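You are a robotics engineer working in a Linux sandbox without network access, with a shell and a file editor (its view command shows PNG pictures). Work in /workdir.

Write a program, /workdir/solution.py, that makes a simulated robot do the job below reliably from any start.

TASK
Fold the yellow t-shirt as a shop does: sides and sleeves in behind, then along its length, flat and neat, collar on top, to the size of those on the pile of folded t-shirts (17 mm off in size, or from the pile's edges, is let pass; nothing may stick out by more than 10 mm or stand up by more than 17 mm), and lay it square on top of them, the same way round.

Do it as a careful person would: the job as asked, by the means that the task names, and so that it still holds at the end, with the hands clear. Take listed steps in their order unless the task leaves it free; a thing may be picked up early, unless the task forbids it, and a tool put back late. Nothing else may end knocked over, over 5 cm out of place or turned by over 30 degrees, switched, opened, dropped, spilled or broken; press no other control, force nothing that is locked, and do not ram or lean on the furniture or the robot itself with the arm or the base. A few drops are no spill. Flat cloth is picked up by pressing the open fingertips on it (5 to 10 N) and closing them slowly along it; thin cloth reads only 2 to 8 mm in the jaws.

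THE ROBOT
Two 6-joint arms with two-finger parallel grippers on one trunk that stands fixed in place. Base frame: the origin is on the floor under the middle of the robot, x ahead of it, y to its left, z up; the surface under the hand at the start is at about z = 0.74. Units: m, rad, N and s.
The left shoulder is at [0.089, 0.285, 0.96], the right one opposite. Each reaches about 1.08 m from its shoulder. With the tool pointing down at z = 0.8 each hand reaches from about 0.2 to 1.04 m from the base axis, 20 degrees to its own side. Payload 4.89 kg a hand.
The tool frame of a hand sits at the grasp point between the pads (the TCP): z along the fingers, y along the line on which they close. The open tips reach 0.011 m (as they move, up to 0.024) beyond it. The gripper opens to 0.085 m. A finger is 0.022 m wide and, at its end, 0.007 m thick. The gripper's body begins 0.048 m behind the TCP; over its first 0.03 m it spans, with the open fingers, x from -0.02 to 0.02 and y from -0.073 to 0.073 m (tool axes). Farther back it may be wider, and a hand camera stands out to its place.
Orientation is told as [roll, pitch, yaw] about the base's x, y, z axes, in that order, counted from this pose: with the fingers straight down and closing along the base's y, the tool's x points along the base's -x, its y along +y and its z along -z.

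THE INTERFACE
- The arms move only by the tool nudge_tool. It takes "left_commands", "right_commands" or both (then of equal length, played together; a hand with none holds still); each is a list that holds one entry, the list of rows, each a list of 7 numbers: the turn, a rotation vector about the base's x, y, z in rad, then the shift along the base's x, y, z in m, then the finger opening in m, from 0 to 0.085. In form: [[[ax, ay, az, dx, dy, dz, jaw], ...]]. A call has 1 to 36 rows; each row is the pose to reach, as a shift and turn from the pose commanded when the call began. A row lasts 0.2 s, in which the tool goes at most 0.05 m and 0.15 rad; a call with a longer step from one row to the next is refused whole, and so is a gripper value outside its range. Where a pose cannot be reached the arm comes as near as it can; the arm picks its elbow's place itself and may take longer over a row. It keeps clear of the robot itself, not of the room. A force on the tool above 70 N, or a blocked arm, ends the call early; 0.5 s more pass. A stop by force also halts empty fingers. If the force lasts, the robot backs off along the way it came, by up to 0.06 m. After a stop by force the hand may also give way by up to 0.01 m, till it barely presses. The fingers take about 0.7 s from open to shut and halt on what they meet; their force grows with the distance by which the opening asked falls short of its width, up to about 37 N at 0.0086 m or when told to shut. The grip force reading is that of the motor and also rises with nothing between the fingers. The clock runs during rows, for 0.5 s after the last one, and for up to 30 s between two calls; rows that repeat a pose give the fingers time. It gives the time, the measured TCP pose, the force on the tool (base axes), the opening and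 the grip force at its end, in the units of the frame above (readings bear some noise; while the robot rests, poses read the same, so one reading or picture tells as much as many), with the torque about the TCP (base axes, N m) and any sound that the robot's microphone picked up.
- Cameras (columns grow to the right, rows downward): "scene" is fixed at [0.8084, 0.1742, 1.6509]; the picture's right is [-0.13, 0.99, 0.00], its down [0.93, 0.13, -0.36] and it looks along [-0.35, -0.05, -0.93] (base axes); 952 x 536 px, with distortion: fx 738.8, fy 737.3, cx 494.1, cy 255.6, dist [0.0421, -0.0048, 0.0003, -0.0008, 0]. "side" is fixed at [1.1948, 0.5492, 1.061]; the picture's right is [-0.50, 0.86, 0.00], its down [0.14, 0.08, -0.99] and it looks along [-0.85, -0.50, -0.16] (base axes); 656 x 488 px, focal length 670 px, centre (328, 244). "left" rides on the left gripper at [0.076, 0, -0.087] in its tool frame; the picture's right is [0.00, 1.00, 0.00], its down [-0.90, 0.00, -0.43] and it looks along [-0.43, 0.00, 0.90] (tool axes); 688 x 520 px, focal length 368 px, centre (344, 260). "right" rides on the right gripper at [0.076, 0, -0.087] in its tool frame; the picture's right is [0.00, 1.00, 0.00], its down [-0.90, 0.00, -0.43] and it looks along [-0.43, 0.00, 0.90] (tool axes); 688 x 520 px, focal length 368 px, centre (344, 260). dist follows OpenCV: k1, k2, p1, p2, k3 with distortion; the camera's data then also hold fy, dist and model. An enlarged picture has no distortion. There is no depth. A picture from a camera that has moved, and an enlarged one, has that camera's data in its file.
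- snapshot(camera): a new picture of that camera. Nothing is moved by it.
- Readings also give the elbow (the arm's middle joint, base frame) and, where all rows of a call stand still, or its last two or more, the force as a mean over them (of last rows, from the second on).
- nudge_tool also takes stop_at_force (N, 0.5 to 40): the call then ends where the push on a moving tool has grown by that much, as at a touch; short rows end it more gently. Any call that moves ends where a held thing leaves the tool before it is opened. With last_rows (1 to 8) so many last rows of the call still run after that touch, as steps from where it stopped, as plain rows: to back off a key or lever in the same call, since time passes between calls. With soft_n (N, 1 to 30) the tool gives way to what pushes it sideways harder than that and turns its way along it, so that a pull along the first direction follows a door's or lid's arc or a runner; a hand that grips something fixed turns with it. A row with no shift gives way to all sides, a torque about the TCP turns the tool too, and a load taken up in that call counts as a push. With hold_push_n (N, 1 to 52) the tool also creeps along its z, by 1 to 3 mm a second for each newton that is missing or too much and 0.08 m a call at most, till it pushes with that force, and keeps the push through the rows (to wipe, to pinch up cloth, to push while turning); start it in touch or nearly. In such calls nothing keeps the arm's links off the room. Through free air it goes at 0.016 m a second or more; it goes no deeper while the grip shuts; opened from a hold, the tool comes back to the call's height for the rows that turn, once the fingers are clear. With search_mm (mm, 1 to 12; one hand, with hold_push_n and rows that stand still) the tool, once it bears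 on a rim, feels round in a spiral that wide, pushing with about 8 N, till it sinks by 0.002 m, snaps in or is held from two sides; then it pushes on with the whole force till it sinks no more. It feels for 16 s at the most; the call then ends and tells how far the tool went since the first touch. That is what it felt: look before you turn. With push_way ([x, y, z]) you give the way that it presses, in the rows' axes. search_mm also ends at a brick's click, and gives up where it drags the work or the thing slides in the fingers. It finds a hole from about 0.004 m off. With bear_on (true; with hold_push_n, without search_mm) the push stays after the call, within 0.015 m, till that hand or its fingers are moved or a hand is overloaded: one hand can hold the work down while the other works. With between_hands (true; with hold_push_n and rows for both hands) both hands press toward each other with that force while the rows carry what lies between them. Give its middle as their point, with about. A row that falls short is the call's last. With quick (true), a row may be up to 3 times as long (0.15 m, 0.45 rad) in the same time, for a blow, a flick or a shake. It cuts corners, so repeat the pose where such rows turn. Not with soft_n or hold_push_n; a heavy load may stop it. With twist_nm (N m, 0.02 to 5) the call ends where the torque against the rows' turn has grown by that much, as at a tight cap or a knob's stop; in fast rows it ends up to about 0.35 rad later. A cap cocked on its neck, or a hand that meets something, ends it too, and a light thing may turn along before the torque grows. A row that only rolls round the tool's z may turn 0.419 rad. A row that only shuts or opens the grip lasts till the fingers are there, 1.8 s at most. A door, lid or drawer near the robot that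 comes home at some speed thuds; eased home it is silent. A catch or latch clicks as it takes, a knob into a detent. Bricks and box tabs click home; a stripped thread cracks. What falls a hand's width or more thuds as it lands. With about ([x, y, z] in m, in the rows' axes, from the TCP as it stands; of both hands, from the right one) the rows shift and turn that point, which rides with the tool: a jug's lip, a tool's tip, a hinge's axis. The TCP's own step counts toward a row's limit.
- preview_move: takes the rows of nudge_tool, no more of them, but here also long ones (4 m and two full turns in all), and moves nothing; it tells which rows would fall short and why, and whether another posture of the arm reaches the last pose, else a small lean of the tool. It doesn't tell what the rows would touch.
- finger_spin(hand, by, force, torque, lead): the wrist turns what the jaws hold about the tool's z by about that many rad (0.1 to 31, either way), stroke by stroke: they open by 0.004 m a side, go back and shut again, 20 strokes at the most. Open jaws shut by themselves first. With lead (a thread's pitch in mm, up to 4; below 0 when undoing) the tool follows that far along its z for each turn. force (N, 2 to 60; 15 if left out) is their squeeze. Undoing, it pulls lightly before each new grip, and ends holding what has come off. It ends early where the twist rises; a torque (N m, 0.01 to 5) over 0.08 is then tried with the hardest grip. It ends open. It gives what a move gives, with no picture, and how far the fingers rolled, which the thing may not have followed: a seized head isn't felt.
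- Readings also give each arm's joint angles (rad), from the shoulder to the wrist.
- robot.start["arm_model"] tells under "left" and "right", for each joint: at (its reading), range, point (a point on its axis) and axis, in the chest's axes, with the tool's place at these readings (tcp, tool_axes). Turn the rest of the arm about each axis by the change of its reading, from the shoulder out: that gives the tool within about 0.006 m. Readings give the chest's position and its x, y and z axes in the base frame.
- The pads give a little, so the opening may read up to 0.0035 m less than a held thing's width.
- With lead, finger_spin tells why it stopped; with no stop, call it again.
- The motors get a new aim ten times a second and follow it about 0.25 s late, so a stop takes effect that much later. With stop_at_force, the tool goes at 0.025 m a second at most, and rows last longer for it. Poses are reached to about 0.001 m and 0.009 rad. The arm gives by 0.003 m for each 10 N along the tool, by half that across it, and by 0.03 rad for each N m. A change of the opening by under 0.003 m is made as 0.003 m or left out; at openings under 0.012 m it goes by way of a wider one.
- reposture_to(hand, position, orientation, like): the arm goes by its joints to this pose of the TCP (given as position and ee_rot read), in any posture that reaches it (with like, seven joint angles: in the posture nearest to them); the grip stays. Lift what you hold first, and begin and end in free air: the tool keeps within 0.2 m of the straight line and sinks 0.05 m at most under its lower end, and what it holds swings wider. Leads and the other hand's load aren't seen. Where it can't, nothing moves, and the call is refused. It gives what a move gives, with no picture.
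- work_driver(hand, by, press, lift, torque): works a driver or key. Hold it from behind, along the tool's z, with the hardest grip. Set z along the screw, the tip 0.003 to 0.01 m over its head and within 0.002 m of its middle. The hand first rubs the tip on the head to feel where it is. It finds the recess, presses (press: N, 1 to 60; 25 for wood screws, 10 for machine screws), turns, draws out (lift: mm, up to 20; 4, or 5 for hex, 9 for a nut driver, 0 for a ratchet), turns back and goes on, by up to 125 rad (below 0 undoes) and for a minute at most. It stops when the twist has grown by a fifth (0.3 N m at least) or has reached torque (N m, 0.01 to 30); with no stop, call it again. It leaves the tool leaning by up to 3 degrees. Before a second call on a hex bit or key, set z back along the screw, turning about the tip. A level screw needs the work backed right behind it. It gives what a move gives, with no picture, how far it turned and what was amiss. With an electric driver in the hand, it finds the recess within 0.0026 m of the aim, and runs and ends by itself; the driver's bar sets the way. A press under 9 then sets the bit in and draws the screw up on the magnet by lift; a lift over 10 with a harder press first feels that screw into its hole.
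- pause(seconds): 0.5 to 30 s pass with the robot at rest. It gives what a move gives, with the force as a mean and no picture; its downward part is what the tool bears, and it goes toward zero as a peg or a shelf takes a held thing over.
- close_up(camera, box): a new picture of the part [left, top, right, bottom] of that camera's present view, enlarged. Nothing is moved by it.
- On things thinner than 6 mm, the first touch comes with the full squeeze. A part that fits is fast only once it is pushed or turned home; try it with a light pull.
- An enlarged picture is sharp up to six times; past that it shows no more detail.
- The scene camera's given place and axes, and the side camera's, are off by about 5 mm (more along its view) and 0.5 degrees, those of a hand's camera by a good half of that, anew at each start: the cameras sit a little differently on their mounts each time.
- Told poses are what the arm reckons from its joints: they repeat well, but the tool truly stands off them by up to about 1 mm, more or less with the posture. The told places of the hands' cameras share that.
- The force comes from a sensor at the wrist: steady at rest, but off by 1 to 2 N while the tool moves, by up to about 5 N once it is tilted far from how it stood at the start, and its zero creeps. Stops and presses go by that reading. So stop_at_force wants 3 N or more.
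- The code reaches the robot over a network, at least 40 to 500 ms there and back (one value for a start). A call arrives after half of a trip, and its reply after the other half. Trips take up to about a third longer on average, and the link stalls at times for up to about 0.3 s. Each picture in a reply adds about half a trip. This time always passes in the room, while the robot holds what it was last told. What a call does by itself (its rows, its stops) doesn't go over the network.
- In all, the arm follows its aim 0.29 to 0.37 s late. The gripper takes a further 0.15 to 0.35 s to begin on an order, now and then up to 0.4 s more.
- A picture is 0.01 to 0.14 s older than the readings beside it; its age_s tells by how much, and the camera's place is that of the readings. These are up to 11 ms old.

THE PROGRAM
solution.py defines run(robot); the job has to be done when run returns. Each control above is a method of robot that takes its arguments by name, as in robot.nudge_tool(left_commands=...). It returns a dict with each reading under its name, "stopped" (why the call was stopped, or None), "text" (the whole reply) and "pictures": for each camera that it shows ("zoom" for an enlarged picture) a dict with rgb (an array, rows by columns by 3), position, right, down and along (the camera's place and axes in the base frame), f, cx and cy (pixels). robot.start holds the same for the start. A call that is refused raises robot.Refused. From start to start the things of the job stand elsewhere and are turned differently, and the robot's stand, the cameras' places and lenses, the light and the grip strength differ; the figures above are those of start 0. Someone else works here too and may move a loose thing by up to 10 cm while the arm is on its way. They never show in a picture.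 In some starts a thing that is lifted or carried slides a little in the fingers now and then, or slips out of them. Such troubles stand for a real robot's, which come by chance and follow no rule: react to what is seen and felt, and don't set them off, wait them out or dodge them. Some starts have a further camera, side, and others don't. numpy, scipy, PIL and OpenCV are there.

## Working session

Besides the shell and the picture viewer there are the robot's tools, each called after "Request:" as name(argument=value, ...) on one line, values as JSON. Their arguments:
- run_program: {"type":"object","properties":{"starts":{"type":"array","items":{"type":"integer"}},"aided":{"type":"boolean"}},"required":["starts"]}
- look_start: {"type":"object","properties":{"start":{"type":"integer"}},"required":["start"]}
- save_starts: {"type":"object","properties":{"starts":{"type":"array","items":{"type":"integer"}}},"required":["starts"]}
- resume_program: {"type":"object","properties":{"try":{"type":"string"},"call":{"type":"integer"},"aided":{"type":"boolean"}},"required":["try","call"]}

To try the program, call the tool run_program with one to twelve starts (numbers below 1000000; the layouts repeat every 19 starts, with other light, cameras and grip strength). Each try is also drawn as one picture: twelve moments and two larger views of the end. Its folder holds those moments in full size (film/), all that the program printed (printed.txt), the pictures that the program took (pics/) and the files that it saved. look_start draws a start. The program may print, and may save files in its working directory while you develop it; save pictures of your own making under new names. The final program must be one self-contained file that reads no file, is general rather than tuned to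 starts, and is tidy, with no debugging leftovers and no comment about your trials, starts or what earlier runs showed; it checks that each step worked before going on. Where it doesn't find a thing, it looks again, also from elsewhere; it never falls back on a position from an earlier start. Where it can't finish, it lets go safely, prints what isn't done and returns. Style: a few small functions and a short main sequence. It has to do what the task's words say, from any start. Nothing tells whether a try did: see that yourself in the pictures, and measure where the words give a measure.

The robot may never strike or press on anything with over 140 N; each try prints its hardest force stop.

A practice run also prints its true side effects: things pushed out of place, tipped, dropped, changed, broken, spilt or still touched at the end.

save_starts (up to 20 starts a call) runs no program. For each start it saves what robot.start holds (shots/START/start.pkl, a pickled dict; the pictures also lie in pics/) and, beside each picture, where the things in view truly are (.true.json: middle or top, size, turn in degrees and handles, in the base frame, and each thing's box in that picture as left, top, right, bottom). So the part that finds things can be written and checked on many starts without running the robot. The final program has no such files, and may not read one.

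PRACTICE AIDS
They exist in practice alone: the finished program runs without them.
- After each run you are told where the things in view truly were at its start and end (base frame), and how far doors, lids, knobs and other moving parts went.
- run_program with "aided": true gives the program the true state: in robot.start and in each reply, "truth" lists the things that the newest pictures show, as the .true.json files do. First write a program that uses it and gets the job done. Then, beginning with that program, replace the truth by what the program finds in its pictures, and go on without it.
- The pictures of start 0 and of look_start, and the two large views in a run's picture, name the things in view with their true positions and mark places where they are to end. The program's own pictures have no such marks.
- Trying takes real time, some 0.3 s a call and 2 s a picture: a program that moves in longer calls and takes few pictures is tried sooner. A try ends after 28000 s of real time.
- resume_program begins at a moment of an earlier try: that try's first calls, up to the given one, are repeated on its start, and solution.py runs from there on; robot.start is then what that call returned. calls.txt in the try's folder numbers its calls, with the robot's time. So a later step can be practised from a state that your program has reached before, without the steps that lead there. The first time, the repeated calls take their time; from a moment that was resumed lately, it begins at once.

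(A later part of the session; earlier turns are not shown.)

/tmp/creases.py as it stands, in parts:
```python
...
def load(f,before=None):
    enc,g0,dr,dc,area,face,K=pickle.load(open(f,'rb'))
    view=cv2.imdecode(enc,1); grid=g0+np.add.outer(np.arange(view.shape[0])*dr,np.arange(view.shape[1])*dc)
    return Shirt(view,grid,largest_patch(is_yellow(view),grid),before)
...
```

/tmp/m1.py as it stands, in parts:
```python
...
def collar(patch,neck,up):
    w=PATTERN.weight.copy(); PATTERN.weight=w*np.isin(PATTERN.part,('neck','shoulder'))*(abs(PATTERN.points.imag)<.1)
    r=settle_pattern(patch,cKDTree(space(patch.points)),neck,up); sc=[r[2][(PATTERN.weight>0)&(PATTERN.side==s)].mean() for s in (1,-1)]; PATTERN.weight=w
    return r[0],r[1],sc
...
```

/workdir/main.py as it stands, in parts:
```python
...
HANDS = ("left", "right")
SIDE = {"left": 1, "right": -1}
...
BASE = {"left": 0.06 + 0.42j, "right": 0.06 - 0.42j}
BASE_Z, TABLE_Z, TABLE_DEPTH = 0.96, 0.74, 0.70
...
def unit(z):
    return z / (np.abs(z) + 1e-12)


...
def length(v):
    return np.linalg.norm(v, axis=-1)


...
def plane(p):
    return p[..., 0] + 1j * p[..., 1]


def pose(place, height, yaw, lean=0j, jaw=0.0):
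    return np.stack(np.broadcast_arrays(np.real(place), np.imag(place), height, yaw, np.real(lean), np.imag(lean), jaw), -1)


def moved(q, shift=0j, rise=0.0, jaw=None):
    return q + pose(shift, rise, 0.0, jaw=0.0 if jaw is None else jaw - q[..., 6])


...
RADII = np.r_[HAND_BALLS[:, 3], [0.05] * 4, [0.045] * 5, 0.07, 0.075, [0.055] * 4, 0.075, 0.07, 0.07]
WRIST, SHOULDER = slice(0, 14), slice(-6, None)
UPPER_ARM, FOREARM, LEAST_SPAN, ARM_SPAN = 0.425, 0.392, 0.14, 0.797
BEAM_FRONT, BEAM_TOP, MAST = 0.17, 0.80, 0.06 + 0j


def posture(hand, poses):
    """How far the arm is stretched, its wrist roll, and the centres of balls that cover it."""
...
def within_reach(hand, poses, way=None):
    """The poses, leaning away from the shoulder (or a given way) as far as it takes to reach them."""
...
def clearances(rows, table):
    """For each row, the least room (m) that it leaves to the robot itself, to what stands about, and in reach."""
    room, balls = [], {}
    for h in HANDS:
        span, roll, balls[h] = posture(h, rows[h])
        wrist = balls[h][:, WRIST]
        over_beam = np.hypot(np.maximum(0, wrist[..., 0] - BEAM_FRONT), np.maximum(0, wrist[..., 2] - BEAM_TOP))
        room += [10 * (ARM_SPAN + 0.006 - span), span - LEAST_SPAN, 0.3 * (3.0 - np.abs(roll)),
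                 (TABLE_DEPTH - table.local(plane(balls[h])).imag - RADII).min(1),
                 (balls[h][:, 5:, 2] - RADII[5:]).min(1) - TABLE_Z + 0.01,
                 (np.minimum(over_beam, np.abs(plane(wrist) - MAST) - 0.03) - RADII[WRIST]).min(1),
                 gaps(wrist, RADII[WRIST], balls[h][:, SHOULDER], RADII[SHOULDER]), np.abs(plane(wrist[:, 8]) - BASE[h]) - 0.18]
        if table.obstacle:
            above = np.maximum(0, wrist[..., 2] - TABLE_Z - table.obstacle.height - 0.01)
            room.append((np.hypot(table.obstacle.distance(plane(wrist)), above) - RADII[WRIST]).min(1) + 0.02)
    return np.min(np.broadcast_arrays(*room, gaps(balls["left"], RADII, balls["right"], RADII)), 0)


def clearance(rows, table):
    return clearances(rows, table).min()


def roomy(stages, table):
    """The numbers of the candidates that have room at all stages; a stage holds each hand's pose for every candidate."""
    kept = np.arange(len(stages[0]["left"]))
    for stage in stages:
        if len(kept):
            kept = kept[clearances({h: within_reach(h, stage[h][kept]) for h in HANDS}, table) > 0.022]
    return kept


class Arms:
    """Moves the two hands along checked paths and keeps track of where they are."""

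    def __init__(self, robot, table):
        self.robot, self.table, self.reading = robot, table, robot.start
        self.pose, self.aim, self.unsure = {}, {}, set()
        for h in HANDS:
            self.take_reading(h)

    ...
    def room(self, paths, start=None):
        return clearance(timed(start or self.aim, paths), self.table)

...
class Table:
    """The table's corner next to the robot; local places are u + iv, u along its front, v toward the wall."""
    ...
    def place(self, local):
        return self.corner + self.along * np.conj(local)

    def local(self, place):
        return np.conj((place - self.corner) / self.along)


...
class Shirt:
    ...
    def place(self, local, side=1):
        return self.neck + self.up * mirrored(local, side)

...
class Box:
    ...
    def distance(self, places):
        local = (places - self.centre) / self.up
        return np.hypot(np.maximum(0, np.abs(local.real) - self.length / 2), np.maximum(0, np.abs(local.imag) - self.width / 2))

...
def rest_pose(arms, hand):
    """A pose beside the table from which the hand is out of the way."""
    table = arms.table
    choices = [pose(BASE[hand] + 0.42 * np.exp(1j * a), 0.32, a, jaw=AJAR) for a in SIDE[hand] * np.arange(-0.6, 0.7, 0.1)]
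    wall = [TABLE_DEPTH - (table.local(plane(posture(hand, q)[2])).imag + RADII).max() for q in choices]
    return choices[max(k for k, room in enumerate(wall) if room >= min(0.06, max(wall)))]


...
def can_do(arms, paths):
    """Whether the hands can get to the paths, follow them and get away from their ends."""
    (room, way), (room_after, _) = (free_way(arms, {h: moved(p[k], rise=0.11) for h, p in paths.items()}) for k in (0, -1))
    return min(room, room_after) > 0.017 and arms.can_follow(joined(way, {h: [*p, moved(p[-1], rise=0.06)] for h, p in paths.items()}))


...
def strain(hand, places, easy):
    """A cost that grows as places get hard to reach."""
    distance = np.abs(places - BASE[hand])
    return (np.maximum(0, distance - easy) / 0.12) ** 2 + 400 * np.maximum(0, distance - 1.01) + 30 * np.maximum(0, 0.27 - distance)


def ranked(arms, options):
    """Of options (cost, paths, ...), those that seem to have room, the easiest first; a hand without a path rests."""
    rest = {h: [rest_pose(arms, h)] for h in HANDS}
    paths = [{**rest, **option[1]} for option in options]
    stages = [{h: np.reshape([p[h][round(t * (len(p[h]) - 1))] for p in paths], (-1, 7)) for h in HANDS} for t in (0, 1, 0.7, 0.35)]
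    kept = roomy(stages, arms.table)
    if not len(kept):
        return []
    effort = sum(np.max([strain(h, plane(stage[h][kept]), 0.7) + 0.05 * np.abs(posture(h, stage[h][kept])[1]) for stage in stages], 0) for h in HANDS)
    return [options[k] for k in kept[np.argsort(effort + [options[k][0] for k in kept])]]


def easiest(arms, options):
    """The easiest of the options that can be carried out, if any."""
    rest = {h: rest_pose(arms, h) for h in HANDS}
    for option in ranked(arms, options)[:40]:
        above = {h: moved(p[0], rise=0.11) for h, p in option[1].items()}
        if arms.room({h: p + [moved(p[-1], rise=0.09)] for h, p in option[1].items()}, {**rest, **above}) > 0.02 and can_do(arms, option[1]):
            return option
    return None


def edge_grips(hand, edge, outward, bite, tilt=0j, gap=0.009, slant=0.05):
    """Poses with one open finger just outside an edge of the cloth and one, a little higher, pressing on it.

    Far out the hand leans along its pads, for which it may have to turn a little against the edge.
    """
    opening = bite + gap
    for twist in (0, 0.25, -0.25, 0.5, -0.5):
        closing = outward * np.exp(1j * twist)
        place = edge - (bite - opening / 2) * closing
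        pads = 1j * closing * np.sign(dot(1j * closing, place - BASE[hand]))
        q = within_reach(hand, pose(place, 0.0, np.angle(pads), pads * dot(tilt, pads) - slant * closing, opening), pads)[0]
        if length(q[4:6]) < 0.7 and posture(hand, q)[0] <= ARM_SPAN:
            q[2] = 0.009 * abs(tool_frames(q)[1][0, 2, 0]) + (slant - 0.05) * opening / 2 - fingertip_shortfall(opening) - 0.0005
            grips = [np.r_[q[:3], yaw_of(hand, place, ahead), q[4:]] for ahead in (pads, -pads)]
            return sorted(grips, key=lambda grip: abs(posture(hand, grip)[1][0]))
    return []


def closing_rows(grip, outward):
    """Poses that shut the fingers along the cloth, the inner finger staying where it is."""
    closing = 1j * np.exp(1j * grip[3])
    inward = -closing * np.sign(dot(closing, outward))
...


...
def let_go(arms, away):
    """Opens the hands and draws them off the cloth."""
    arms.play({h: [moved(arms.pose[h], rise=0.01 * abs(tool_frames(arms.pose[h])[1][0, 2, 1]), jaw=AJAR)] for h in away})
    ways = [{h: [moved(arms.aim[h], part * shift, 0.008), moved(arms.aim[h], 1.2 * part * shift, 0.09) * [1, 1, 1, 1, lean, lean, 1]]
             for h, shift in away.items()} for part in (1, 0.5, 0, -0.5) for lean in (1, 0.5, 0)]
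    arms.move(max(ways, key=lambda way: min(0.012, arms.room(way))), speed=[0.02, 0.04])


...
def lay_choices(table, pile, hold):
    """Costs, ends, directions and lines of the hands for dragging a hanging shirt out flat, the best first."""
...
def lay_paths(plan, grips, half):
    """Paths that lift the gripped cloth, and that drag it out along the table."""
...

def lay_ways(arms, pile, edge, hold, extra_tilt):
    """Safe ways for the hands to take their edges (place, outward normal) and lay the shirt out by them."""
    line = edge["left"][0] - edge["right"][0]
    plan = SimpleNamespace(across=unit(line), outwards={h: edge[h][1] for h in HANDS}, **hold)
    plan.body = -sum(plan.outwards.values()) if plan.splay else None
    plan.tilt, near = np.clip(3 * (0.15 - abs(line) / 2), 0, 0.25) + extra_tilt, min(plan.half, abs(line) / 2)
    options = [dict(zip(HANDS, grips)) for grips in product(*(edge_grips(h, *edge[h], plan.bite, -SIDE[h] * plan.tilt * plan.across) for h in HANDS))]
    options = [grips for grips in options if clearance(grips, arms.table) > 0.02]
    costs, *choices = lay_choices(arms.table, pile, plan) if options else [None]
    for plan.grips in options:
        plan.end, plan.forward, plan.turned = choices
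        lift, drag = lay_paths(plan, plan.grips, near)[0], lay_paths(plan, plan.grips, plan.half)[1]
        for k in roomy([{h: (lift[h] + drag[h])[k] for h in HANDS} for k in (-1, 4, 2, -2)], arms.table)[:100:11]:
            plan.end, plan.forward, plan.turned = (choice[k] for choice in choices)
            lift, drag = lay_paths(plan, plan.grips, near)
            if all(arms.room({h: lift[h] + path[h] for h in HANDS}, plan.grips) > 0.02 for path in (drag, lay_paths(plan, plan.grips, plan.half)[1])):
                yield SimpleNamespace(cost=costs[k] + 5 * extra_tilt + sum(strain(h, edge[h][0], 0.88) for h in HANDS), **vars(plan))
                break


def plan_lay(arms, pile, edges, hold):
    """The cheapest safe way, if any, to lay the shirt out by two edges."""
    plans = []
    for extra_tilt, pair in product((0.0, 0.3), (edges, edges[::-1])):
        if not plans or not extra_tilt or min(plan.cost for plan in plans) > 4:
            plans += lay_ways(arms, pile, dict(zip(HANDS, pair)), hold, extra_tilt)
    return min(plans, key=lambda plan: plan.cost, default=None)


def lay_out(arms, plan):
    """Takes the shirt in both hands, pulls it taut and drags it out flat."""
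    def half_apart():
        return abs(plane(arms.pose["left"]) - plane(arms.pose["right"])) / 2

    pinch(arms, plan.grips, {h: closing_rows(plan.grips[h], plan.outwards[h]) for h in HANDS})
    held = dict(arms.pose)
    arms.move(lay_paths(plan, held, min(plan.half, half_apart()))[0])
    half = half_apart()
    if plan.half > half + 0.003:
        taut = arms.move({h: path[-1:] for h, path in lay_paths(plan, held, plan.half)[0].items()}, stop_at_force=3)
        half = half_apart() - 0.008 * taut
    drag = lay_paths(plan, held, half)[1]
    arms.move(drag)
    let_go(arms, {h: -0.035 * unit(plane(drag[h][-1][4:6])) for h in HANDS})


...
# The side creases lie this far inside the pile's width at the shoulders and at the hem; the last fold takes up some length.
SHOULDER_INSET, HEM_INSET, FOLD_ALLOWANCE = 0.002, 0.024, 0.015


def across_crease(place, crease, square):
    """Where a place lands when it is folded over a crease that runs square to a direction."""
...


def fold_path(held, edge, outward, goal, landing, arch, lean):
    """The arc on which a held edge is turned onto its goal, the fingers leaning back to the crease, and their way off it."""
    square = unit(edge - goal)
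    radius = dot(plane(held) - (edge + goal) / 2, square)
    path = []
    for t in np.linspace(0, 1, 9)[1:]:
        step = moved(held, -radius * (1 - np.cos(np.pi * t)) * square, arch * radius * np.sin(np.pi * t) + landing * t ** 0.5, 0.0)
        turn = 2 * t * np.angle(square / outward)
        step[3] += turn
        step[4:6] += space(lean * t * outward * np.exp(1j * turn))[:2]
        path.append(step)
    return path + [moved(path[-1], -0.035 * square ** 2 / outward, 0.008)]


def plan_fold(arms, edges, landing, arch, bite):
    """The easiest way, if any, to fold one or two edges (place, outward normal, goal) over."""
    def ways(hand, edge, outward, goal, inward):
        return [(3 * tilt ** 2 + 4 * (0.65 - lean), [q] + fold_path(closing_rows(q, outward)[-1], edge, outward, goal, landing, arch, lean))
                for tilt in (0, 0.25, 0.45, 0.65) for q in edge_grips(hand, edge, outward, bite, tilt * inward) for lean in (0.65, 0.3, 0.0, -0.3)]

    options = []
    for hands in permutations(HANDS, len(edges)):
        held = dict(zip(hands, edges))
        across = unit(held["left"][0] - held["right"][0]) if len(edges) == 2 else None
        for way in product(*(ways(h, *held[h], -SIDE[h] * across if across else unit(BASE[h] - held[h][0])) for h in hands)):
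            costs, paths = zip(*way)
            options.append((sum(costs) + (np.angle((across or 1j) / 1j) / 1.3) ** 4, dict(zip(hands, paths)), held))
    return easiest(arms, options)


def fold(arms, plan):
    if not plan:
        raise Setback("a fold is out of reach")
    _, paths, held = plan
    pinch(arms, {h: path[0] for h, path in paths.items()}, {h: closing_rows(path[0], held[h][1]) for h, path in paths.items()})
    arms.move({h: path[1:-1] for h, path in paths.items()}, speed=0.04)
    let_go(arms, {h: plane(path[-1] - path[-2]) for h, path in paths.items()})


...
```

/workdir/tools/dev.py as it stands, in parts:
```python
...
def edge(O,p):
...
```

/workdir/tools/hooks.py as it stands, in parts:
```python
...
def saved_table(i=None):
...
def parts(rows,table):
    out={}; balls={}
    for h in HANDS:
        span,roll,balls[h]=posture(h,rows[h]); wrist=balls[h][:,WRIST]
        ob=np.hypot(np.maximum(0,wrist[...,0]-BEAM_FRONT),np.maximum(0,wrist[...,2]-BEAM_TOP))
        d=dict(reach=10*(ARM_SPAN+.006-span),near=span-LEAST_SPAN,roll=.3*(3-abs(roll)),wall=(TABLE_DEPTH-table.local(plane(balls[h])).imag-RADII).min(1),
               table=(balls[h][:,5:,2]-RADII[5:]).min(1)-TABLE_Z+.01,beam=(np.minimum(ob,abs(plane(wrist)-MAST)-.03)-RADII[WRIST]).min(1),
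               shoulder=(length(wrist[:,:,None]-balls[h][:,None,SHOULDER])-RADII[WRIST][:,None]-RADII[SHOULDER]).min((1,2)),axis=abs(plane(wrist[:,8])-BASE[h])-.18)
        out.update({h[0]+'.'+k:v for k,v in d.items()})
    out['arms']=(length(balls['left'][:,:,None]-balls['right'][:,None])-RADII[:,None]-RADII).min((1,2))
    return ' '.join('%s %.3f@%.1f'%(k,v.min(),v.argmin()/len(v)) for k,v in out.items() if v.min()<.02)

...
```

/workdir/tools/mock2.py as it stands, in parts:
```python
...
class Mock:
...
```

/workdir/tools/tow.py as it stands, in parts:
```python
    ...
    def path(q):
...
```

```bash
cd /workdir; python3 - <<'E'
s=open('main.py').read()
def rep(a,b,n=1):
    global s
    assert s.count(a)==n,(s.count(a),a)
    s=s.replace(a,b)
def between(a,b,new):
    global s
    i=s.index(a); j=s.index(b,i); s=s[:i]+new+s[j:]
between('def lay_ways(','def lay_out(','''def lay_ways(arms, pile, edge, hold, extra_tilt):
    """Ways that seem to have room for the hands to take their edges (place, outward normal) and lay the shirt out by them."""
    line = edge["left"][0] - edge["right"][0]
    plan = SimpleNamespace(across=unit(line), outwards={h: edge[h][1] for h in HANDS}, **hold)
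    plan.body = -sum(plan.outwards.values()) if plan.splay else None
    plan.tilt, plan.near = np.clip(3 * (0.15 - abs(line) / 2), 0, 0.25) + extra_tilt, min(plan.half, abs(line) / 2)
    options = [dict(zip(HANDS, grips)) for grips in product(*(edge_grips(h, *edge[h], plan.bite, -SIDE[h] * plan.tilt * plan.across) for h in HANDS))]
    options = [grips for grips in options if clearance(grips, arms.table) > 0.02]
    costs, *choices = lay_choices(arms.table, pile, plan) if options else [None]
    for plan.grips in options:
        plan.end, plan.forward, plan.turned = choices
        lift, drag = lay_paths(plan, plan.grips, plan.near)[0], lay_paths(plan, plan.grips, plan.half)[1]
        for k in roomy([{h: (lift[h] + drag[h])[k] for h in HANDS} for k in (-1, 4, 2, -2)], arms.table)[:150:11]:
            plan.end, plan.forward, plan.turned = (choice[k] for choice in choices)
            yield SimpleNamespace(cost=costs[k] + 5 * extra_tilt + sum(strain(h, edge[h][0], 0.88) for h in HANDS), **vars(plan))


def plan_lay(arms, pile, edges, hold):
    """The cheapest safe way, if any, to lay the shirt out by two edges."""
    plans = [plan for pair, tilt in product((edges, edges[::-1]), (0.0, 0.3)) for plan in lay_ways(arms, pile, dict(zip(HANDS, pair)), hold, tilt)]
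    for plan in sorted(plans, key=lambda plan: plan.cost):
        (lift, drag), (_, taut_drag) = (lay_paths(plan, plan.grips, half) for half in (plan.near, plan.half))
        ways = [{h: [plan.grips[h], *lift[h], *path[h]] for h in HANDS} for path in (drag, taut_drag)]
        if all(arms.room(way, plan.grips) > 0.02 for way in ways) and can_do(arms, ways[0]):
            return plan
    return None


''')
between('def plan_fold(','def fold(arms','''def fold_options(edges, landing, arch, bite, leans, spin=1, offset=0j):
    """Options for folding one or two edges (place, outward normal, goal) over, after towing each place z to spin * z + offset."""
    def ways(hand, edge, outward, goal, inward):
        for tilt in (0, 0.25, 0.45, 0.65):
            for grip in edge_grips(hand, edge, outward, bite, tilt * inward):
                shut = closing_rows(grip, outward)[-1]
                towed = pose(spin * plane(shut) + offset, shut[2], shut[3] + np.angle(spin), spin * plane(shut[4:6]))
                towing = [moved(q, rise=0.01) for q in (shut, towed) if offset]
                for lean in leans:
                    arc = fold_path(towed, spin * edge + offset, spin * outward, spin * goal + offset, landing, arch, lean)
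                    yield 3 * tilt ** 2 + 4 * (0.65 - lean), [grip, *towing, *arc]

    options = []
    for hands in permutations(HANDS, len(edges)):
        held = dict(zip(hands, edges))
        across = unit(held["left"][0] - held["right"][0]) if len(edges) == 2 else None
        twisted = (np.angle((across or 1j) / 1j) / 1.3) ** 4
        for way in product(*(ways(h, *held[h], -SIDE[h] * across if across else unit(BASE[h] - held[h][0])) for h in hands)):
            costs, paths = zip(*way)
            options.append((sum(costs) + twisted, dict(zip(hands, paths)), held))
    return options


def side_folds(edges, *towing):
    return fold_options(edges, 0.016, 0.8, 0.018, (0.65, 0.3, 0.0, -0.3), *towing)


def length_folds(table, pile, collar, up, shoulders=(SHOULDER_SPOT, np.conj(SHOULDER_SPOT))):
    """Options for folding a strip by its shoulders, to the pile's length; they count from its collar."""
    edges = [(collar + up * z, up, collar + up * across_crease(z, -pile.length - FOLD_ALLOWANCE, 1)) for z in shoulders]
    grips, _, goals = table.local(np.array(edges)).T
    overhang = -min(0, goals.real.min(), goals.imag.min())
    if overhang > 0.065 or grips.imag.min() < 0.005:
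        return []
    return [(cost + 50 * overhang, *rest) for cost, *rest in fold_options(edges, 0.025, 0.5, 0.036, (0.65, 0.45, 0.25, 0.05))]


def folding_cost(arms, pile, collar, up, misses=(0,)):
    """What the length fold of a strip would cost on average, were it to miss a given place by some centimetres sideways."""
    plans = [ranked(arms, length_folds(arms.table, pile, collar + 0.01j * miss * up, up * np.exp(0.05j * miss))) for miss in misses]
    return np.mean([options[0][0] if options else HOPELESS for options in plans])


''')
rep('''SHOULDER_INSET, HEM_INSET, FOLD_ALLOWANCE = 0.002, 0.024, 0.015
''','''SHOULDER_INSET, HEM_INSET, FOLD_ALLOWANCE = 0.002, 0.024, 0.015
SHOULDER_SPOT = -0.016 + 0.074j
EASY, HOPELESS = 4, 14  # costs of a fold
''')
open('main.py','w').write(s)
E
cat > /tmp/feasL.py <<'E'
import sys,os,pickle,time; sys.path[:0]=['/workdir/tools','/workdir']
import numpy as np
from mock2 import Mock
import main; from main import *
st=int(sys.argv[1])
s=pickle.load(open(f'/workdir/shots/{st%19}/start.pkl','rb'))
table=Table([s['pictures'][c] for c in ('scene','left','right')])
arms=Arms(Mock(st,[]),table)
pile=pickle.load(open(f'/workdir/runs/025_start{st%19}/seen.pkl','rb'))['pile']; pile.length,pile.width,pile.height=.229,.188,.042
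table.obstacle=pile
print(st,'pile',np.round(table.local(pile.centre),3),'bases',np.round(table.local(np.array(list(BASE.values()))),2)); t=time.time(); n=0
us=np.arange(.23,.40,.03); degs=[float(a) for a in sys.argv[2:]]
print('    ',*[' '.join('%4.2f'%u for u in us)+' |%3d'%d for d in degs])
for v in np.arange(.09,.28,.03):
    row=[]
    for deg in degs:
        up=table.along*np.exp(-1j*np.radians(deg))
        for u in us:
            c=folding_cost(arms,pile,table.place(u+1j*v)+.21*up,up); row.append('%4.1f'%c if c<14 else '  - '); n+=1
        row.append('|   ')
    print('%.2f'%v,*row,flush=True)
print((time.time()-t)/n)
E
python3 /tmp/feasL.py 8 -20 -10 0 10 & python3 /tmp/feasL.py 5 -20 -10 0 10 > /tmp/f5.txt; wait; cat /tmp/f5.txt
```

```text
8 pile (0.692+0.276j) bases [-0.23-0.67j -0.23+0.17j]
     0.23 0.26 0.29 0.32 0.35 0.38 |-20 0.23 0.26 0.29 0.32 0.35 0.38 |-10 0.23 0.26 0.29 0.32 0.35 0.38 |  0 0.23 0.26 0.29 0.32 0.35 0.38 | 10
0.09   -    -    -    -    -    -  |      -    -    -    -    -    -  |      -   6.0  3.8  3.2  3.8   -  |      -    -    -    -    -    -  |   
0.12   -    -    -    -    -    -  |      -    -   3.7  2.9  1.4   -  |      -   5.5  3.4  3.8   -    -  |      -    -    -    -    -    -  |   
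0.15   -    -    -    -   2.6   -  |      -    -   4.3  3.0  3.0   -  |      -   6.2  5.0   -    -    -  |      -    -    -    -    -    -  |   
0.18   -    -    -    -    -    -  |      -    -    -    -    -    -  |      -    -    -    -    -    -  |      -    -    -    -    -    -  |   
0.21   -    -    -    -    -    -  |      -    -    -    -    -    -  |      -    -    -    -    -    -  |      -    -    -    -    -    -  |   
0.24   -    -    -    -    -    -  |      -    -    -    -    -    -  |      -    -    -    -    -    -  |      -    -    -    -    -    -  |   
0.27   -    -    -    -    -    -  |      -    -    -    -    -    -  |      -    -    -    -    -    -  |      -    -    -    -    -    -  |   
0.10905753005118597
5 pile (0.69+0.185j) bases [-0.17-0.63j -0.17+0.21j]
     0.23 0.26 0.29 0.32 0.35 0.38 |-20 0.23 0.26 0.29 0.32 0.35 0.38 |-10 0.23 0.26 0.29 0.32 0.35 0.38 |  0 0.23 0.26 0.29 0.32 0.35 0.38 | 10
0.09   -    -    -    -    -    -  |      -    -    -    -    -    -  |      -    -    -    -    -    -  |      -    -    -    -    -    -  |   
0.12   -    -    -    -    -    -  |      -    -    -   6.3   -    -  |      -    -    -    -    -    -  |      -    -    -    -    -    -  |   
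0.15   -    -    -    -    -    -  |      -    -    -    -    -    -  |      -    -    -    -    -    -  |      -    -    -    -    -    -  |   
0.18   -    -    -    -    -    -  |      -    -    -    -    -    -  |      -    -   7.3  5.4  4.5   -  |      -    -    -    -    -    -  |   
0.21   -    -    -    -    -    -  |      -    -    -    -    -    -  |      -    -    -    -    -    -  |      -    -    -    -    -    -  |   
0.24   -    -    -    -    -    -  |      -    -    -    -    -    -  |      -    -    -    -    -    -  |      -    -    -    -    -    -  |   
0.27   -    -    -    -    -    -  |      -    -    -    -    -    -  |      -    -    -    -    -    -  |      -    -    -    -    -    -  |   
0.11383844699178423
```

```bash
cd /workdir; python3 - <<'E'
s=open('tools/hooks.py').read()
s=s.replace("""    out['arms']=""","""        if table.obstacle: out[h[0]+'.pile']=(np.hypot(table.obstacle.distance(plane(wrist)),np.maximum(0,wrist[...,2]-TABLE_Z-table.obstacle.height-.01))-RADII[WRIST]).min(1)+.02
    out['arms']=""")
s=s.replace("if v.min()<.02)","if v.min()<.024)")
open('tools/hooks.py','w').write(s)
E
cat > /tmp/why.py <<'E'
import sys,os,pickle,time; sys.path[:0]=['/workdir/tools','/workdir']
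os.chdir('/tmp')
import numpy as np
from mock2 import Mock
import hooks; from hooks import *
st=int(sys.argv[1]); deg=float(sys.argv[2])
table=saved_table(st); arms=Arms(Mock(st,[]),table)
pile=pickle.load(open(f'/workdir/runs/025_start{st%19}/seen.pkl','rb'))['pile']; pile.length,pile.width,pile.height=.229,.188,.042
table.obstacle=pile; print('pile corners',np.round(table.local(pile.place(np.array([1+1j,1-1j,-1+1j,-1-1j]).real*.115+1j*np.array([1,-1,1,-1])*.094)),2))
for c in map(complex,sys.argv[3:]):
    up=table.along*np.exp(-1j*np.radians(deg)); centre=table.place(c)
    got=length_folds(table,pile,centre+.21*up,up); res=[]
    got=[o for o in got if table.local(o[2]['left'][0]).imag<table.local(o[2]['right'][0]).imag]
    for cost,paths,held in got:
        rows={h:within_reach(h,np.array(p)) for h,p in paths.items()}
        res.append((clearances(rows,table).min(),cost,rows))
    for cl,cost,rows in sorted(res,key=lambda x:-x[0])[:2]:
        B={h:posture(h,rows[h])[2] for h in HANDS}; ap=length(B['left'][:,:,None]-B['right'][:,None])-RADII[:,None]-RADII
        print(c,'room %.3f cost %.1f'%(cl,cost),'end',{h[0]:rows[h][-2].round(2)[[0,1,3,4,5]].tolist() for h in HANDS},parts(rows,table),[int(i) for i in np.unravel_index(ap.argmin(),ap.shape)])
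E
python3 /tmp/why.py 5 0 .29+.1j .32+.1j .32+.14j .35+.12j .32+.21j .32+.24j
```

```text
pile corners [0.72+0.33j 0.55+0.24j 0.83+0.13j 0.66+0.04j]
(0.29+0.1j) room -0.011 cost 3.7 end {'l': [0.29, -0.23, -1.57, 0.6, -0.08], 'r': [0.29, -0.38, 1.57, 0.0, 0.65]} l.beam -0.005@0.9 r.near -0.004@0.9 r.shoulder -0.011@0.9 arms -0.002@0.7 [7, 10, 26]
(0.29+0.1j) room -0.011 cost 4.5 end {'l': [0.29, -0.23, -1.57, 0.4, -0.08], 'r': [0.29, -0.38, 1.57, 0.0, 0.65]} l.beam 0.007@0.9 r.near -0.004@0.9 r.shoulder -0.011@0.9 arms 0.009@0.9 [9, 10, 26]
(0.32+0.1j) room 0.019 cost 5.3 end {'l': [0.32, -0.23, -1.57, 0.2, -0.2], 'r': [0.32, -0.38, 1.57, 0.0, 0.65]} r.near 0.019@0.9 r.pile 0.022@0.0 [9, 10, 26]
(0.32+0.1j) room 0.019 cost 6.1 end {'l': [0.32, -0.23, -1.57, 0.0, -0.2], 'r': [0.32, -0.38, 1.57, 0.0, 0.65]} r.near 0.019@0.9 r.pile 0.022@0.0 [9, 10, 26]
(0.32+0.14j) room 0.011 cost 5.3 end {'l': [0.32, -0.27, -1.57, 0.2, -0.36], 'r': [0.32, -0.42, -1.57, 0.0, 0.65]} r.shoulder 0.023@0.9 r.pile 0.011@0.0 arms 0.014@0.9 [9, 10, 26]
(0.32+0.14j) room 0.011 cost 5.3 end {'l': [0.32, -0.27, -1.57, 0.2, -0.36], 'r': [0.32, -0.42, 1.57, 0.0, 0.65]} r.pile 0.011@0.0 arms 0.014@0.9 [9, 10, 26]
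(0.35+0.12j) room 0.002 cost 2.6 end {'l': [0.35, -0.25, -1.57, 0.6, -0.42], 'r': [0.35, -0.4, -1.57, 0.0, 0.25]} l.beam 0.014@0.9 r.near 0.012@0.9 r.shoulder 0.014@0.9 r.pile 0.002@0.0 arms 0.023@0.9 [9, 10, 26]
(0.35+0.12j) room 0.002 cost 2.6 end {'l': [0.35, -0.25, -1.57, 0.6, -0.42], 'r': [0.35, -0.4, 1.57, 0.0, 0.25]} l.beam 0.014@0.9 r.near 0.012@0.9 r.shoulder 0.014@0.9 r.pile 0.002@0.0 arms 0.023@0.9 [9, 10, 26]
(0.32+0.21j) room 0.014 cost 6.5 end {'l': [0.32, -0.35, -1.32, 0.16, -0.62], 'r': [0.32, -0.49, -1.57, 0.2, 0.65]} r.shoulder 0.022@0.9 arms 0.014@0.9 [9, 10, 26]
(0.32+0.21j) room 0.010 cost 5.5 end {'l': [0.32, -0.35, -1.32, 0.14, -0.56], 'r': [0.32, -0.49, -1.57, 0.2, 0.65]} r.shoulder 0.022@0.9 arms 0.010@0.9 [9, 10, 26]
(0.32+0.24j) room -0.001 cost 4.7 end {'l': [0.32, -0.39, -1.07, 0.32, -0.59], 'r': [0.32, -0.52, -1.57, 0.4, 0.65]} l.beam 0.022@0.9 r.shoulder 0.016@0.9 arms -0.001@0.9 [9, 10, 26]
(0.32+0.24j) room -0.001 cost 5.1 end {'l': [0.32, -0.39, -1.07, 0.32, -0.59], 'r': [0.32, -0.52, -1.57, 0.4, 0.65]} l.beam 0.022@0.9 r.shoulder 0.016@0.9 arms -0.001@0.9 [9, 10, 26]
```

```bash
cd /workdir; python3 - <<'E'
s=open('main.py').read()
def rep(a,b,n=1):
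    global s
    assert s.count(a)==n,(s.count(a),a)
    s=s.replace(a,b)
def between(a,b,new):
    global s
    i=s.index(a); j=s.index(b,i); s=s[:i]+new+s[j:]
rep('''BEAM_FRONT, BEAM_TOP, MAST = 0.17, 0.80, 0.06 + 0j
''','''BEAM_FRONT, BEAM_TOP, MAST = 0.17, 0.80, 0.06 + 0j
AMPLE_ROOM, SCANT_ROOM = 0.022, 0.01
''')
rep('.min(1) - TABLE_Z + 0.01,','.min(1) - TABLE_Z + 0.003,')
rep('- RADII[WRIST]).min(1) + 0.02)','- RADII[WRIST]).min(1) + 0.012)')
between('def roomy(','class Arms','''def rooms(stages, table):
    """The least room of candidates that pass through stages; a stage holds each hand's pose for every candidate."""
    room = np.full(len(stages[0]["left"]), np.inf)
    for stage in stages:
        kept = room > SCANT_ROOM
        if kept.any():
            room[kept] = np.minimum(room[kept], clearances({h: within_reach(h, stage[h][kept]) for h in HANDS}, table))
    return room


''')
between('def ranked(','def edge_grips(','''def ranked(arms, options):
    """Of options (cost, paths, ...), those that seem to have room, with their full costs and the cheapest first."""
    rest = {h: [rest_pose(arms, h)] for h in HANDS}
    paths = [{**rest, **option[1]} for option in options]
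    stages = [{h: np.reshape([p[h][round(t * (len(p[h]) - 1))] for p in paths], (-1, 7)) for h in HANDS} for t in (1, 0, 0.7, 0.35)]
    room = rooms(stages, arms.table)
    kept = np.flatnonzero(room > SCANT_ROOM)
    if not len(kept):
        return []
    costs = 250 * np.maximum(0, AMPLE_ROOM - room[kept]) + [options[k][0] for k in kept]
    effort = sum(np.max([strain(h, plane(stage[h][kept]), 0.7) + 0.05 * np.abs(posture(h, stage[h][kept])[1]) for stage in stages], 0) for h in HANDS)
    return [(costs[i], *options[kept[i]][1:]) for i in np.argsort(costs + effort)]


def easiest(arms, options):
    """The easiest of the options that can be carried out, if any; a hand without a path rests."""
    rest = {h: rest_pose(arms, h) for h in HANDS}
    for option in ranked(arms, options)[:40]:
        above = {h: moved(p[0], rise=0.11) for h, p in option[1].items()}
        if arms.room({h: p + [moved(p[-1], rise=0.09)] for h, p in option[1].items()}, {**rest, **above}) > SCANT_ROOM and can_do(arms, option[1]):
            return option
    return None


''')
rep('return min(room, room_after) > 0.017 and','return min(room, room_after) > SCANT_ROOM - 0.002 and')
rep('''        for k in roomy([{h: (lift[h] + drag[h])[k] for h in HANDS} for k in (-1, 4, 2, -2)], arms.table)[:150:11]:''','''        room = rooms([{h: (lift[h] + drag[h])[k] for h in HANDS} for k in (-1, 4, 2, -2)], arms.table)
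        for k in np.flatnonzero(room > AMPLE_ROOM)[:150:11]:''')
rep('if clearance(grips, arms.table) > 0.02]','if clearance(grips, arms.table) > SCANT_ROOM]')
rep('if all(arms.room(way, plan.grips) > 0.02 for way in ways)','if all(arms.room(way, plan.grips) > AMPLE_ROOM - 0.004 for way in ways)')
rep('return path + [moved(path[-1], -0.035 * square ** 2 / outward, 0.008)]','return path + [moved(path[-1], -0.0175 * square ** 2 / outward, 0.008)]')
rep('let_go(arms, {h: plane(path[-1] - path[-2]) for h, path in paths.items()})','let_go(arms, {h: 2 * plane(path[-1] - path[-2]) for h, path in paths.items()})')
rep('key=lambda way: min(0.012, arms.room(way))','key=lambda way: min(SCANT_ROOM, arms.room(way))')
open('main.py','w').write(s)
h=open('tools/hooks.py').read()
h=h.replace("-TABLE_Z+.01,beam","-TABLE_Z+.003,beam").replace("RADII[WRIST]).min(1)+.02\n","RADII[WRIST]).min(1)+.012\n")
open('tools/hooks.py','w').write(h)
E
python3 /tmp/feasL.py 8 -20 -10 0 10 & python3 /tmp/feasL.py 5 -20 -10 0 10 > /tmp/f5.txt; wait; cat /tmp/f5.txt;  python3 /tmp/feasL.py 9 -20 -10 0 10 & python3 /tmp/feasL.py 18 -20 -10 0 10 > /tmp/f5.txt; wait; cat /tmp/f5.txt; python3 /tmp/feasL.py 6 -20 -10 0 10 & python3 /tmp/feasL.py 7 -20 -10 0 10 > /tmp/f5.txt; wait; cat /tmp/f5.txt
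```

```text
8 pile (0.692+0.276j) bases [-0.23-0.67j -0.23+0.17j]
     0.23 0.26 0.29 0.32 0.35 0.38 |-20 0.23 0.26 0.29 0.32 0.35 0.38 |-10 0.23 0.26 0.29 0.32 0.35 0.38 |  0 0.23 0.26 0.29 0.32 0.35 0.38 | 10
0.09   -    -    -    -    -    -  |      -    -    -    -    -    -  |     7.6  4.7  2.6  3.2  3.3   -  |      -    -   7.1   -    -    -  |   
0.12   -    -    -    -    -    -  |    10.4  6.1  3.7  2.2  1.4   -  |     8.2  5.4  3.4  3.7   -    -  |      -   8.0  5.3   -    -    -  |   
0.15   -    -    -   3.0  2.6   -  |     9.1  5.8  3.0  2.2  3.5   -  |     9.6  4.6  3.7   -    -    -  |      -   6.3   -    -    -    -  |   
0.18   -    -    -   5.3  2.4   -  |      -    -   3.0  3.0   -    -  |    10.1  5.9   -    -    -    -  |     8.3   -    -    -    -    -  |   
0.21   -    -    -    -    -    -  |      -    -    -    -    -    -  |      -    -    -    -    -    -  |      -    -    -    -    -    -  |   
0.24   -    -    -    -    -    -  |      -    -    -    -    -    -  |      -    -    -    -    -    -  |      -    -    -    -    -    -  |   
0.27   -    -    -    -    -    -  |      -    -    -    -    -    -  |      -    -    -    -    -    -  |      -    -    -    -    -    -  |   
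0.10684722378140404
5 pile (0.69+0.185j) bases [-0.17-0.63j -0.17+0.21j]
     0.23 0.26 0.29 0.32 0.35 0.38 |-20 0.23 0.26 0.29 0.32 0.35 0.38 |-10 0.23 0.26 0.29 0.32 0.35 0.38 |  0 0.23 0.26 0.29 0.32 0.35 0.38 | 10
0.09   -    -    -    -    -    -  |      -    -    -    -    -    -  |      -    -    -   5.6  5.3   -  |      -    -    -    -    -    -  |   
0.12   -    -    -    -    -    -  |      -  10.7  7.6  5.2   -    -  |      -    -   7.4  6.8   -    -  |      -    -    -    -    -    -  |   
0.15   -    -    -    -    -    -  |      -    -   7.9   -    -    -  |      -    -   6.5   -    -    -  |      -    -    -    -   5.3   -  |   
0.18   -    -    -    -    -    -  |      -    -    -    -    -    -  |      -  10.3  6.7  4.8  4.0   -  |      -    -    -   5.7   -    -  |   
0.21   -    -    -    -    -    -  |      -    -    -   6.9   -    -  |      -    -   8.1  5.4  4.4   -  |      -    -   7.9   -    -    -  |   
0.24   -    -    -    -    -    -  |      -    -    -    -   3.0   -  |      -    -    -    -    -    -  |      -    -    -    -    -    -  |   
0.27   -    -    -    -    -    -  |      -    -    -    -    -    -  |      -    -    -    -    -    -  |      -    -    -    -    -    -  |   
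0.10973769426345825
9 pile (0.698+0.201j) bases [-0.17-0.67j -0.17+0.17j]
     0.23 0.26 0.29 0.32 0.35 0.38 |-20 0.23 0.26 0.29 0.32 0.35 0.38 |-10 0.23 0.26 0.29 0.32 0.35 0.38 |  0 0.23 0.26 0.29 0.32 0.35 0.38 | 10
0.09   -    -    -    -    -    -  |      -    -    -    -    -    -  |      -    -   5.9  4.5  3.7   -  |      -    -    -    -   6.2   -  |   
0.12   -    -    -    -    -    -  |      -    -   7.1  4.2   -    -  |      -   8.5  6.5  4.0  3.0   -  |      -    -    -   6.2   -    -  |   
0.15   -    -    -    -    -    -  |      -    -   7.6  4.6   -    -  |      -  10.3  7.5  4.6  3.7   -  |      -    -   7.5   -    -    -  |   
0.18   -    -    -    -    -    -  |      -    -    -   7.0  4.6   -  |      -    -   6.4  6.1   -    -  |      -    -    -    -    -    -  |   
0.21   -    -    -    -    -    -  |      -    -    -    -    -    -  |      -    -    -    -    -    -  |      -    -    -    -    -    -  |   
0.24   -    -    -    -    -    -  |      -    -    -    -    -    -  |      -    -    -    -    -    -  |      -    -    -    -    -    -  |   
0.27   -    -    -    -    -    -  |      -    -    -    -    -    -  |      -    -    -    -    -    -  |      -    -    -    -    -    -  |   
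0.11078543464342754
18 pile (0.634+0.282j) bases [-0.23-0.67j -0.23+0.17j]
     0.23 0.26 0.29 0.32 0.35 0.38 |-20 0.23 0.26 0.29 0.32 0.35 0.38 |-10 0.23 0.26 0.29 0.32 0.35 0.38 |  0 0.23 0.26 0.29 0.32 0.35 0.38 | 10
0.09   -    -    -    -    -    -  |      -    -    -    -    -    -  |     7.6  4.7  3.5   -    -    -  |      -    -   7.1   -    -    -  |   
0.12   -    -    -    -    -    -  |    10.4  6.1  7.2   -    -    -  |     8.2  5.4  4.3   -    -    -  |      -   8.0  5.3   -    -    -  |   
0.15   -    -    -   6.8   -    -  |     9.1  5.8   -    -    -    -  |     9.6  4.6  4.1   -    -    -  |      -   6.3   -    -    -    -  |   
0.18   -    -    -    -    -    -  |      -    -    -    -    -    -  |    10.1  5.9   -    -    -    -  |     8.3   -    -    -    -    -  |   
0.21   -    -    -    -    -    -  |      -    -    -    -    -    -  |      -    -    -    -    -    -  |      -    -    -    -    -    -  |   
0.24   -    -    -    -    -    -  |      -    -    -    -    -    -  |      -    -    -    -    -    -  |      -    -    -    -    -    -  |   
0.27   -    -    -    -    -    -  |      -    -    -    -    -    -  |      -    -    -    -    -    -  |      -    -    -    -    -    -  |   
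0.10822791003045582
6 pile (0.727+0.239j) bases [-0.17-0.37j -0.17+0.47j]
     0.23 0.26 0.29 0.32 0.35 0.38 |-20 0.23 0.26 0.29 0.32 0.35 0.38 |-10 0.23 0.26 0.29 0.32 0.35 0.38 |  0 0.23 0.26 0.29 0.32 0.35 0.38 | 10
0.09   -    -    -    -    -    -  |      -    -    -    -    -    -  |     9.0  5.3  2.2  0.6  0.4  1.7 |     9.7  5.8  3.4  1.8  1.8  1.8 |   
0.12   -    -    -    -    -    -  |     9.7  6.8  3.8  3.0  1.7   -  |     9.2  5.5  2.2  0.6  0.6  1.7 |     9.7  5.0  2.0  0.4  0.4  0.4 |   
0.15   -   6.0  4.8  4.2  3.0   -  |     9.7  6.8  4.4  3.3  3.0   -  |     9.2  5.5  3.0  2.2  1.4  1.1 |     9.8  5.2  2.2  0.6  0.4  0.5 |   
0.18 10.9  6.0  4.6  3.0  3.0   -  |      -   8.2  4.6  4.4  3.0  5.2 |     9.3  5.5  3.8  2.2  2.2  1.4 |     9.8  5.2  2.2  0.6  0.6  3.7 |   
0.21 10.9  6.0  4.5  3.8  2.8   -  |      -    -   5.5  4.4  3.8  4.6 |      -    -   3.8  3.8  2.2  2.4 |     9.8  5.2  3.0  2.2  1.4   -  |   
0.24   -   6.6  4.7  3.1  2.8   -  |      -    -   5.3  3.8  3.7  4.2 |      -    -   6.5  3.8  3.0  4.2 |      -   6.6  3.0  3.0  2.2   -  |   
0.27   -   8.0  5.2  3.9  2.4  5.3 |      -    -   5.3  4.4  3.6  3.7 |      -    -    -   4.1  3.6  3.8 |      -    -   5.5  3.0  3.0   -  |   
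0.11782966625122797
7 pile (0.686+0.294j) bases [-0.17-0.47j -0.17+0.37j]
     0.23 0.26 0.29 0.32 0.35 0.38 |-20 0.23 0.26 0.29 0.32 0.35 0.38 |-10 0.23 0.26 0.29 0.32 0.35 0.38 |  0 0.23 0.26 0.29 0.32 0.35 0.38 | 10
0.09   -    -    -    -    -    -  |      -    -    -    -    -    -  |      -   5.5  3.8  2.3  2.2  1.7 |     8.9  5.2  2.9  2.0   -    -  |   
0.12   -    -    -    -    -    -  |      -    -   5.4  4.4  3.8  3.0 |      -    -   3.8  4.2   -    -  |     8.9  4.4  3.0  2.2  5.0   -  |   
0.15   -   6.2  4.4  4.0  2.8  2.2 |      -    -   5.3  6.1   -    -  |      -    -   6.6  5.1   -    -  |      -    -   3.0  3.0  3.1   -  |   
0.18   -   8.0  5.0  4.6  5.5   -  |      -   8.3  5.3   -    -    -  |      -    -    -   3.9   -    -  |      -    -   5.6  3.0  2.7   -  |   
0.21   -    -   5.2   -    -    -  |      -   7.6  5.0  4.6   -    -  |      -    -    -   5.7  5.9   -  |      -    -    -   3.6  2.4  6.1 |   
0.24   -    -   5.7   -    -    -  |      -   7.7  5.6  4.0   -    -  |      -    -    -   4.5  4.0   -  |      -    -    -    -   3.8  6.4 |   
0.27   -    -   5.9  5.7   -    -  |      -   8.8  6.7  4.8   -    -  |      -    -   5.8  3.8  2.6   -  |      -    -    -    -    -    -  |   
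0.11306288980302356
```

```bash
cd /workdir; for r in 044_start9 045_start62 044_start7; do echo == $r; grep "PILE \|SHIRT\|PLAN\|BOX strip\|FOLD" runs/$r/log.txt | sed 's/grips.*//' | cut -c1-110 | head -14; done; sed -n '/^def loose_edges/,/^def is_folded/p' main.py | head -5
```

```text
== 044_start9
   PILE (0.932-0.453j) local (0.698+0.199j) yaw -163.3 size 0.219 0.178 h 0.026
   SHIRT area 0.035 up False score 98 uneven 18.94 collar 0.55 at (0.37+0.27j) dir 88
   SHIRT area 0.036 up False score 101 uneven 18.94 collar 0.49 at (0.22+0.22j) dir 86
   PLAN cost 1.96 end (0.48+0.25j) forward 15 
   SHIRT area 0.106 up True score 232 uneven 8.82 collar 0.87 at (0.36+0.21j) dir 150
   PLAN cost 14.87 end (0.46+0.25j) forward 5 
   SHIRT area 0.133 up False score 221 uneven 0.98 collar 0.88 at (0.33+0.23j) dir -1
   SHIRT area 0.101 up False score 155 uneven 4.32 collar 0.78 at (0.33+0.27j) dir 1
   SHIRT area 0.078 up False score 122 uneven 7.06 collar 0.81 at (0.32+0.24j) dir 6
   SHIRT area 0.073 up False score 116 uneven 8.54 collar 0.81 at (0.33+0.23j) dir 7
   BOX strip 0.431 x 0.182 extent [-0.223 -0.095  0.093] top 0.783 local (0.333+0.235j)
== 045_start62
   PILE (0.928-0.391j) local (0.685+0.177j) yaw 153.8 size 0.232 0.189 h 0.030
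   SHIRT area 0.034 up False score 97 uneven 18.94 collar 0.58 at (0.41+0.25j) dir 84
   PLAN cost 1.70 end (0.5+0.27j) forward -6 
   SHIRT area 0.097 up True score 191 uneven 10.13 collar 0.65 at (0.39+0.28j) dir 127
   PLAN cost 14.02 end (0.44+0.29j) forward 10 
   SHIRT area 0.137 up False score 271 uneven 0.34 collar 0.80 at (0.33+0.26j) dir 11
   FOLD cost 5.0 {'r': 0.06, 'l': -0.05}
   SHIRT area 0.105 up False score 170 uneven 3.96 collar 0.59 at (0.32+0.3j) dir 10
   FOLD cost 0.0 {'r': 0.07}
   SHIRT area 0.076 up False score 96 uneven 6.39 collar 0.51 at (0.31+0.27j) dir 12
   FOLD cost 0.0 {'r': 0.57}
   SHIRT area 0.067 up False score 94 uneven 8.96 collar 0.52 at (0.33+0.25j) dir 13
   BOX strip 0.424 x 0.161 extent [-0.219 -0.102  0.086] top 0.786 local (0.33+0.253j)
   FOLD cost 8.2 {'l': -0.35, 'r': -0.35}
== 044_start7
   PILE (0.918-0.339j) local (0.684+0.293j) yaw -161.8 size 0.218 0.176 h 0.032
   SHIRT area 0.034 up False score 96 uneven 18.94 collar 0.60 at (0.34+0.17j) dir 92
   PLAN cost 1.79 end (0.48+0.25j) forward -5 
   SHIRT area 0.101 up True score 197 uneven 9.59 collar 0.85 at (0.36+0.25j) dir 129
   PLAN cost 2.63 end (0.44+0.27j) forward -5 
   SHIRT area 0.130 up False score 219 uneven 1.05 collar 0.54 at (0.31+0.28j) dir -7
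   PLAN cost 0.05 end (0.14+0.31j) forward 160 
   SHIRT area 0.129 up True score 252 uneven 1.08 collar 0.87 at (0.26+0.27j) dir 158
   PLAN cost 2.27 end (0.44+0.27j) forward -5 
   SHIRT area 0.129 up False score 202 uneven 1.11 collar 0.60 at (0.31+0.29j) dir -6
   SHIRT area 0.097 up False score 142 uneven 5.18 collar 0.49 at (0.31+0.34j) dir -7
   SHIRT area 0.081 up False score 102 uneven 6.01 collar 0.49 at (0.29+0.32j) dir -4
   SHIRT area 0.073 up False score 100 uneven 8.69 collar 0.49 at (0.3+0.3j) dir -11
   BOX strip 0.425 x 0.183 extent [-0.214 -0.106  0.095] top 0.781 local (0.302+0.306j)
def loose_edges(shirt, side, crease, square, corner):
    """The cuff and the hem's corner of one side, as far as they still lie beyond the crease, with where they belong."""
    def edge_at(place):
        k = np.abs(shirt.points - place).argmin()
        facing = shirt.normals[np.arange(k - 12, k + 13) % len(shirt.points)].mean()
```

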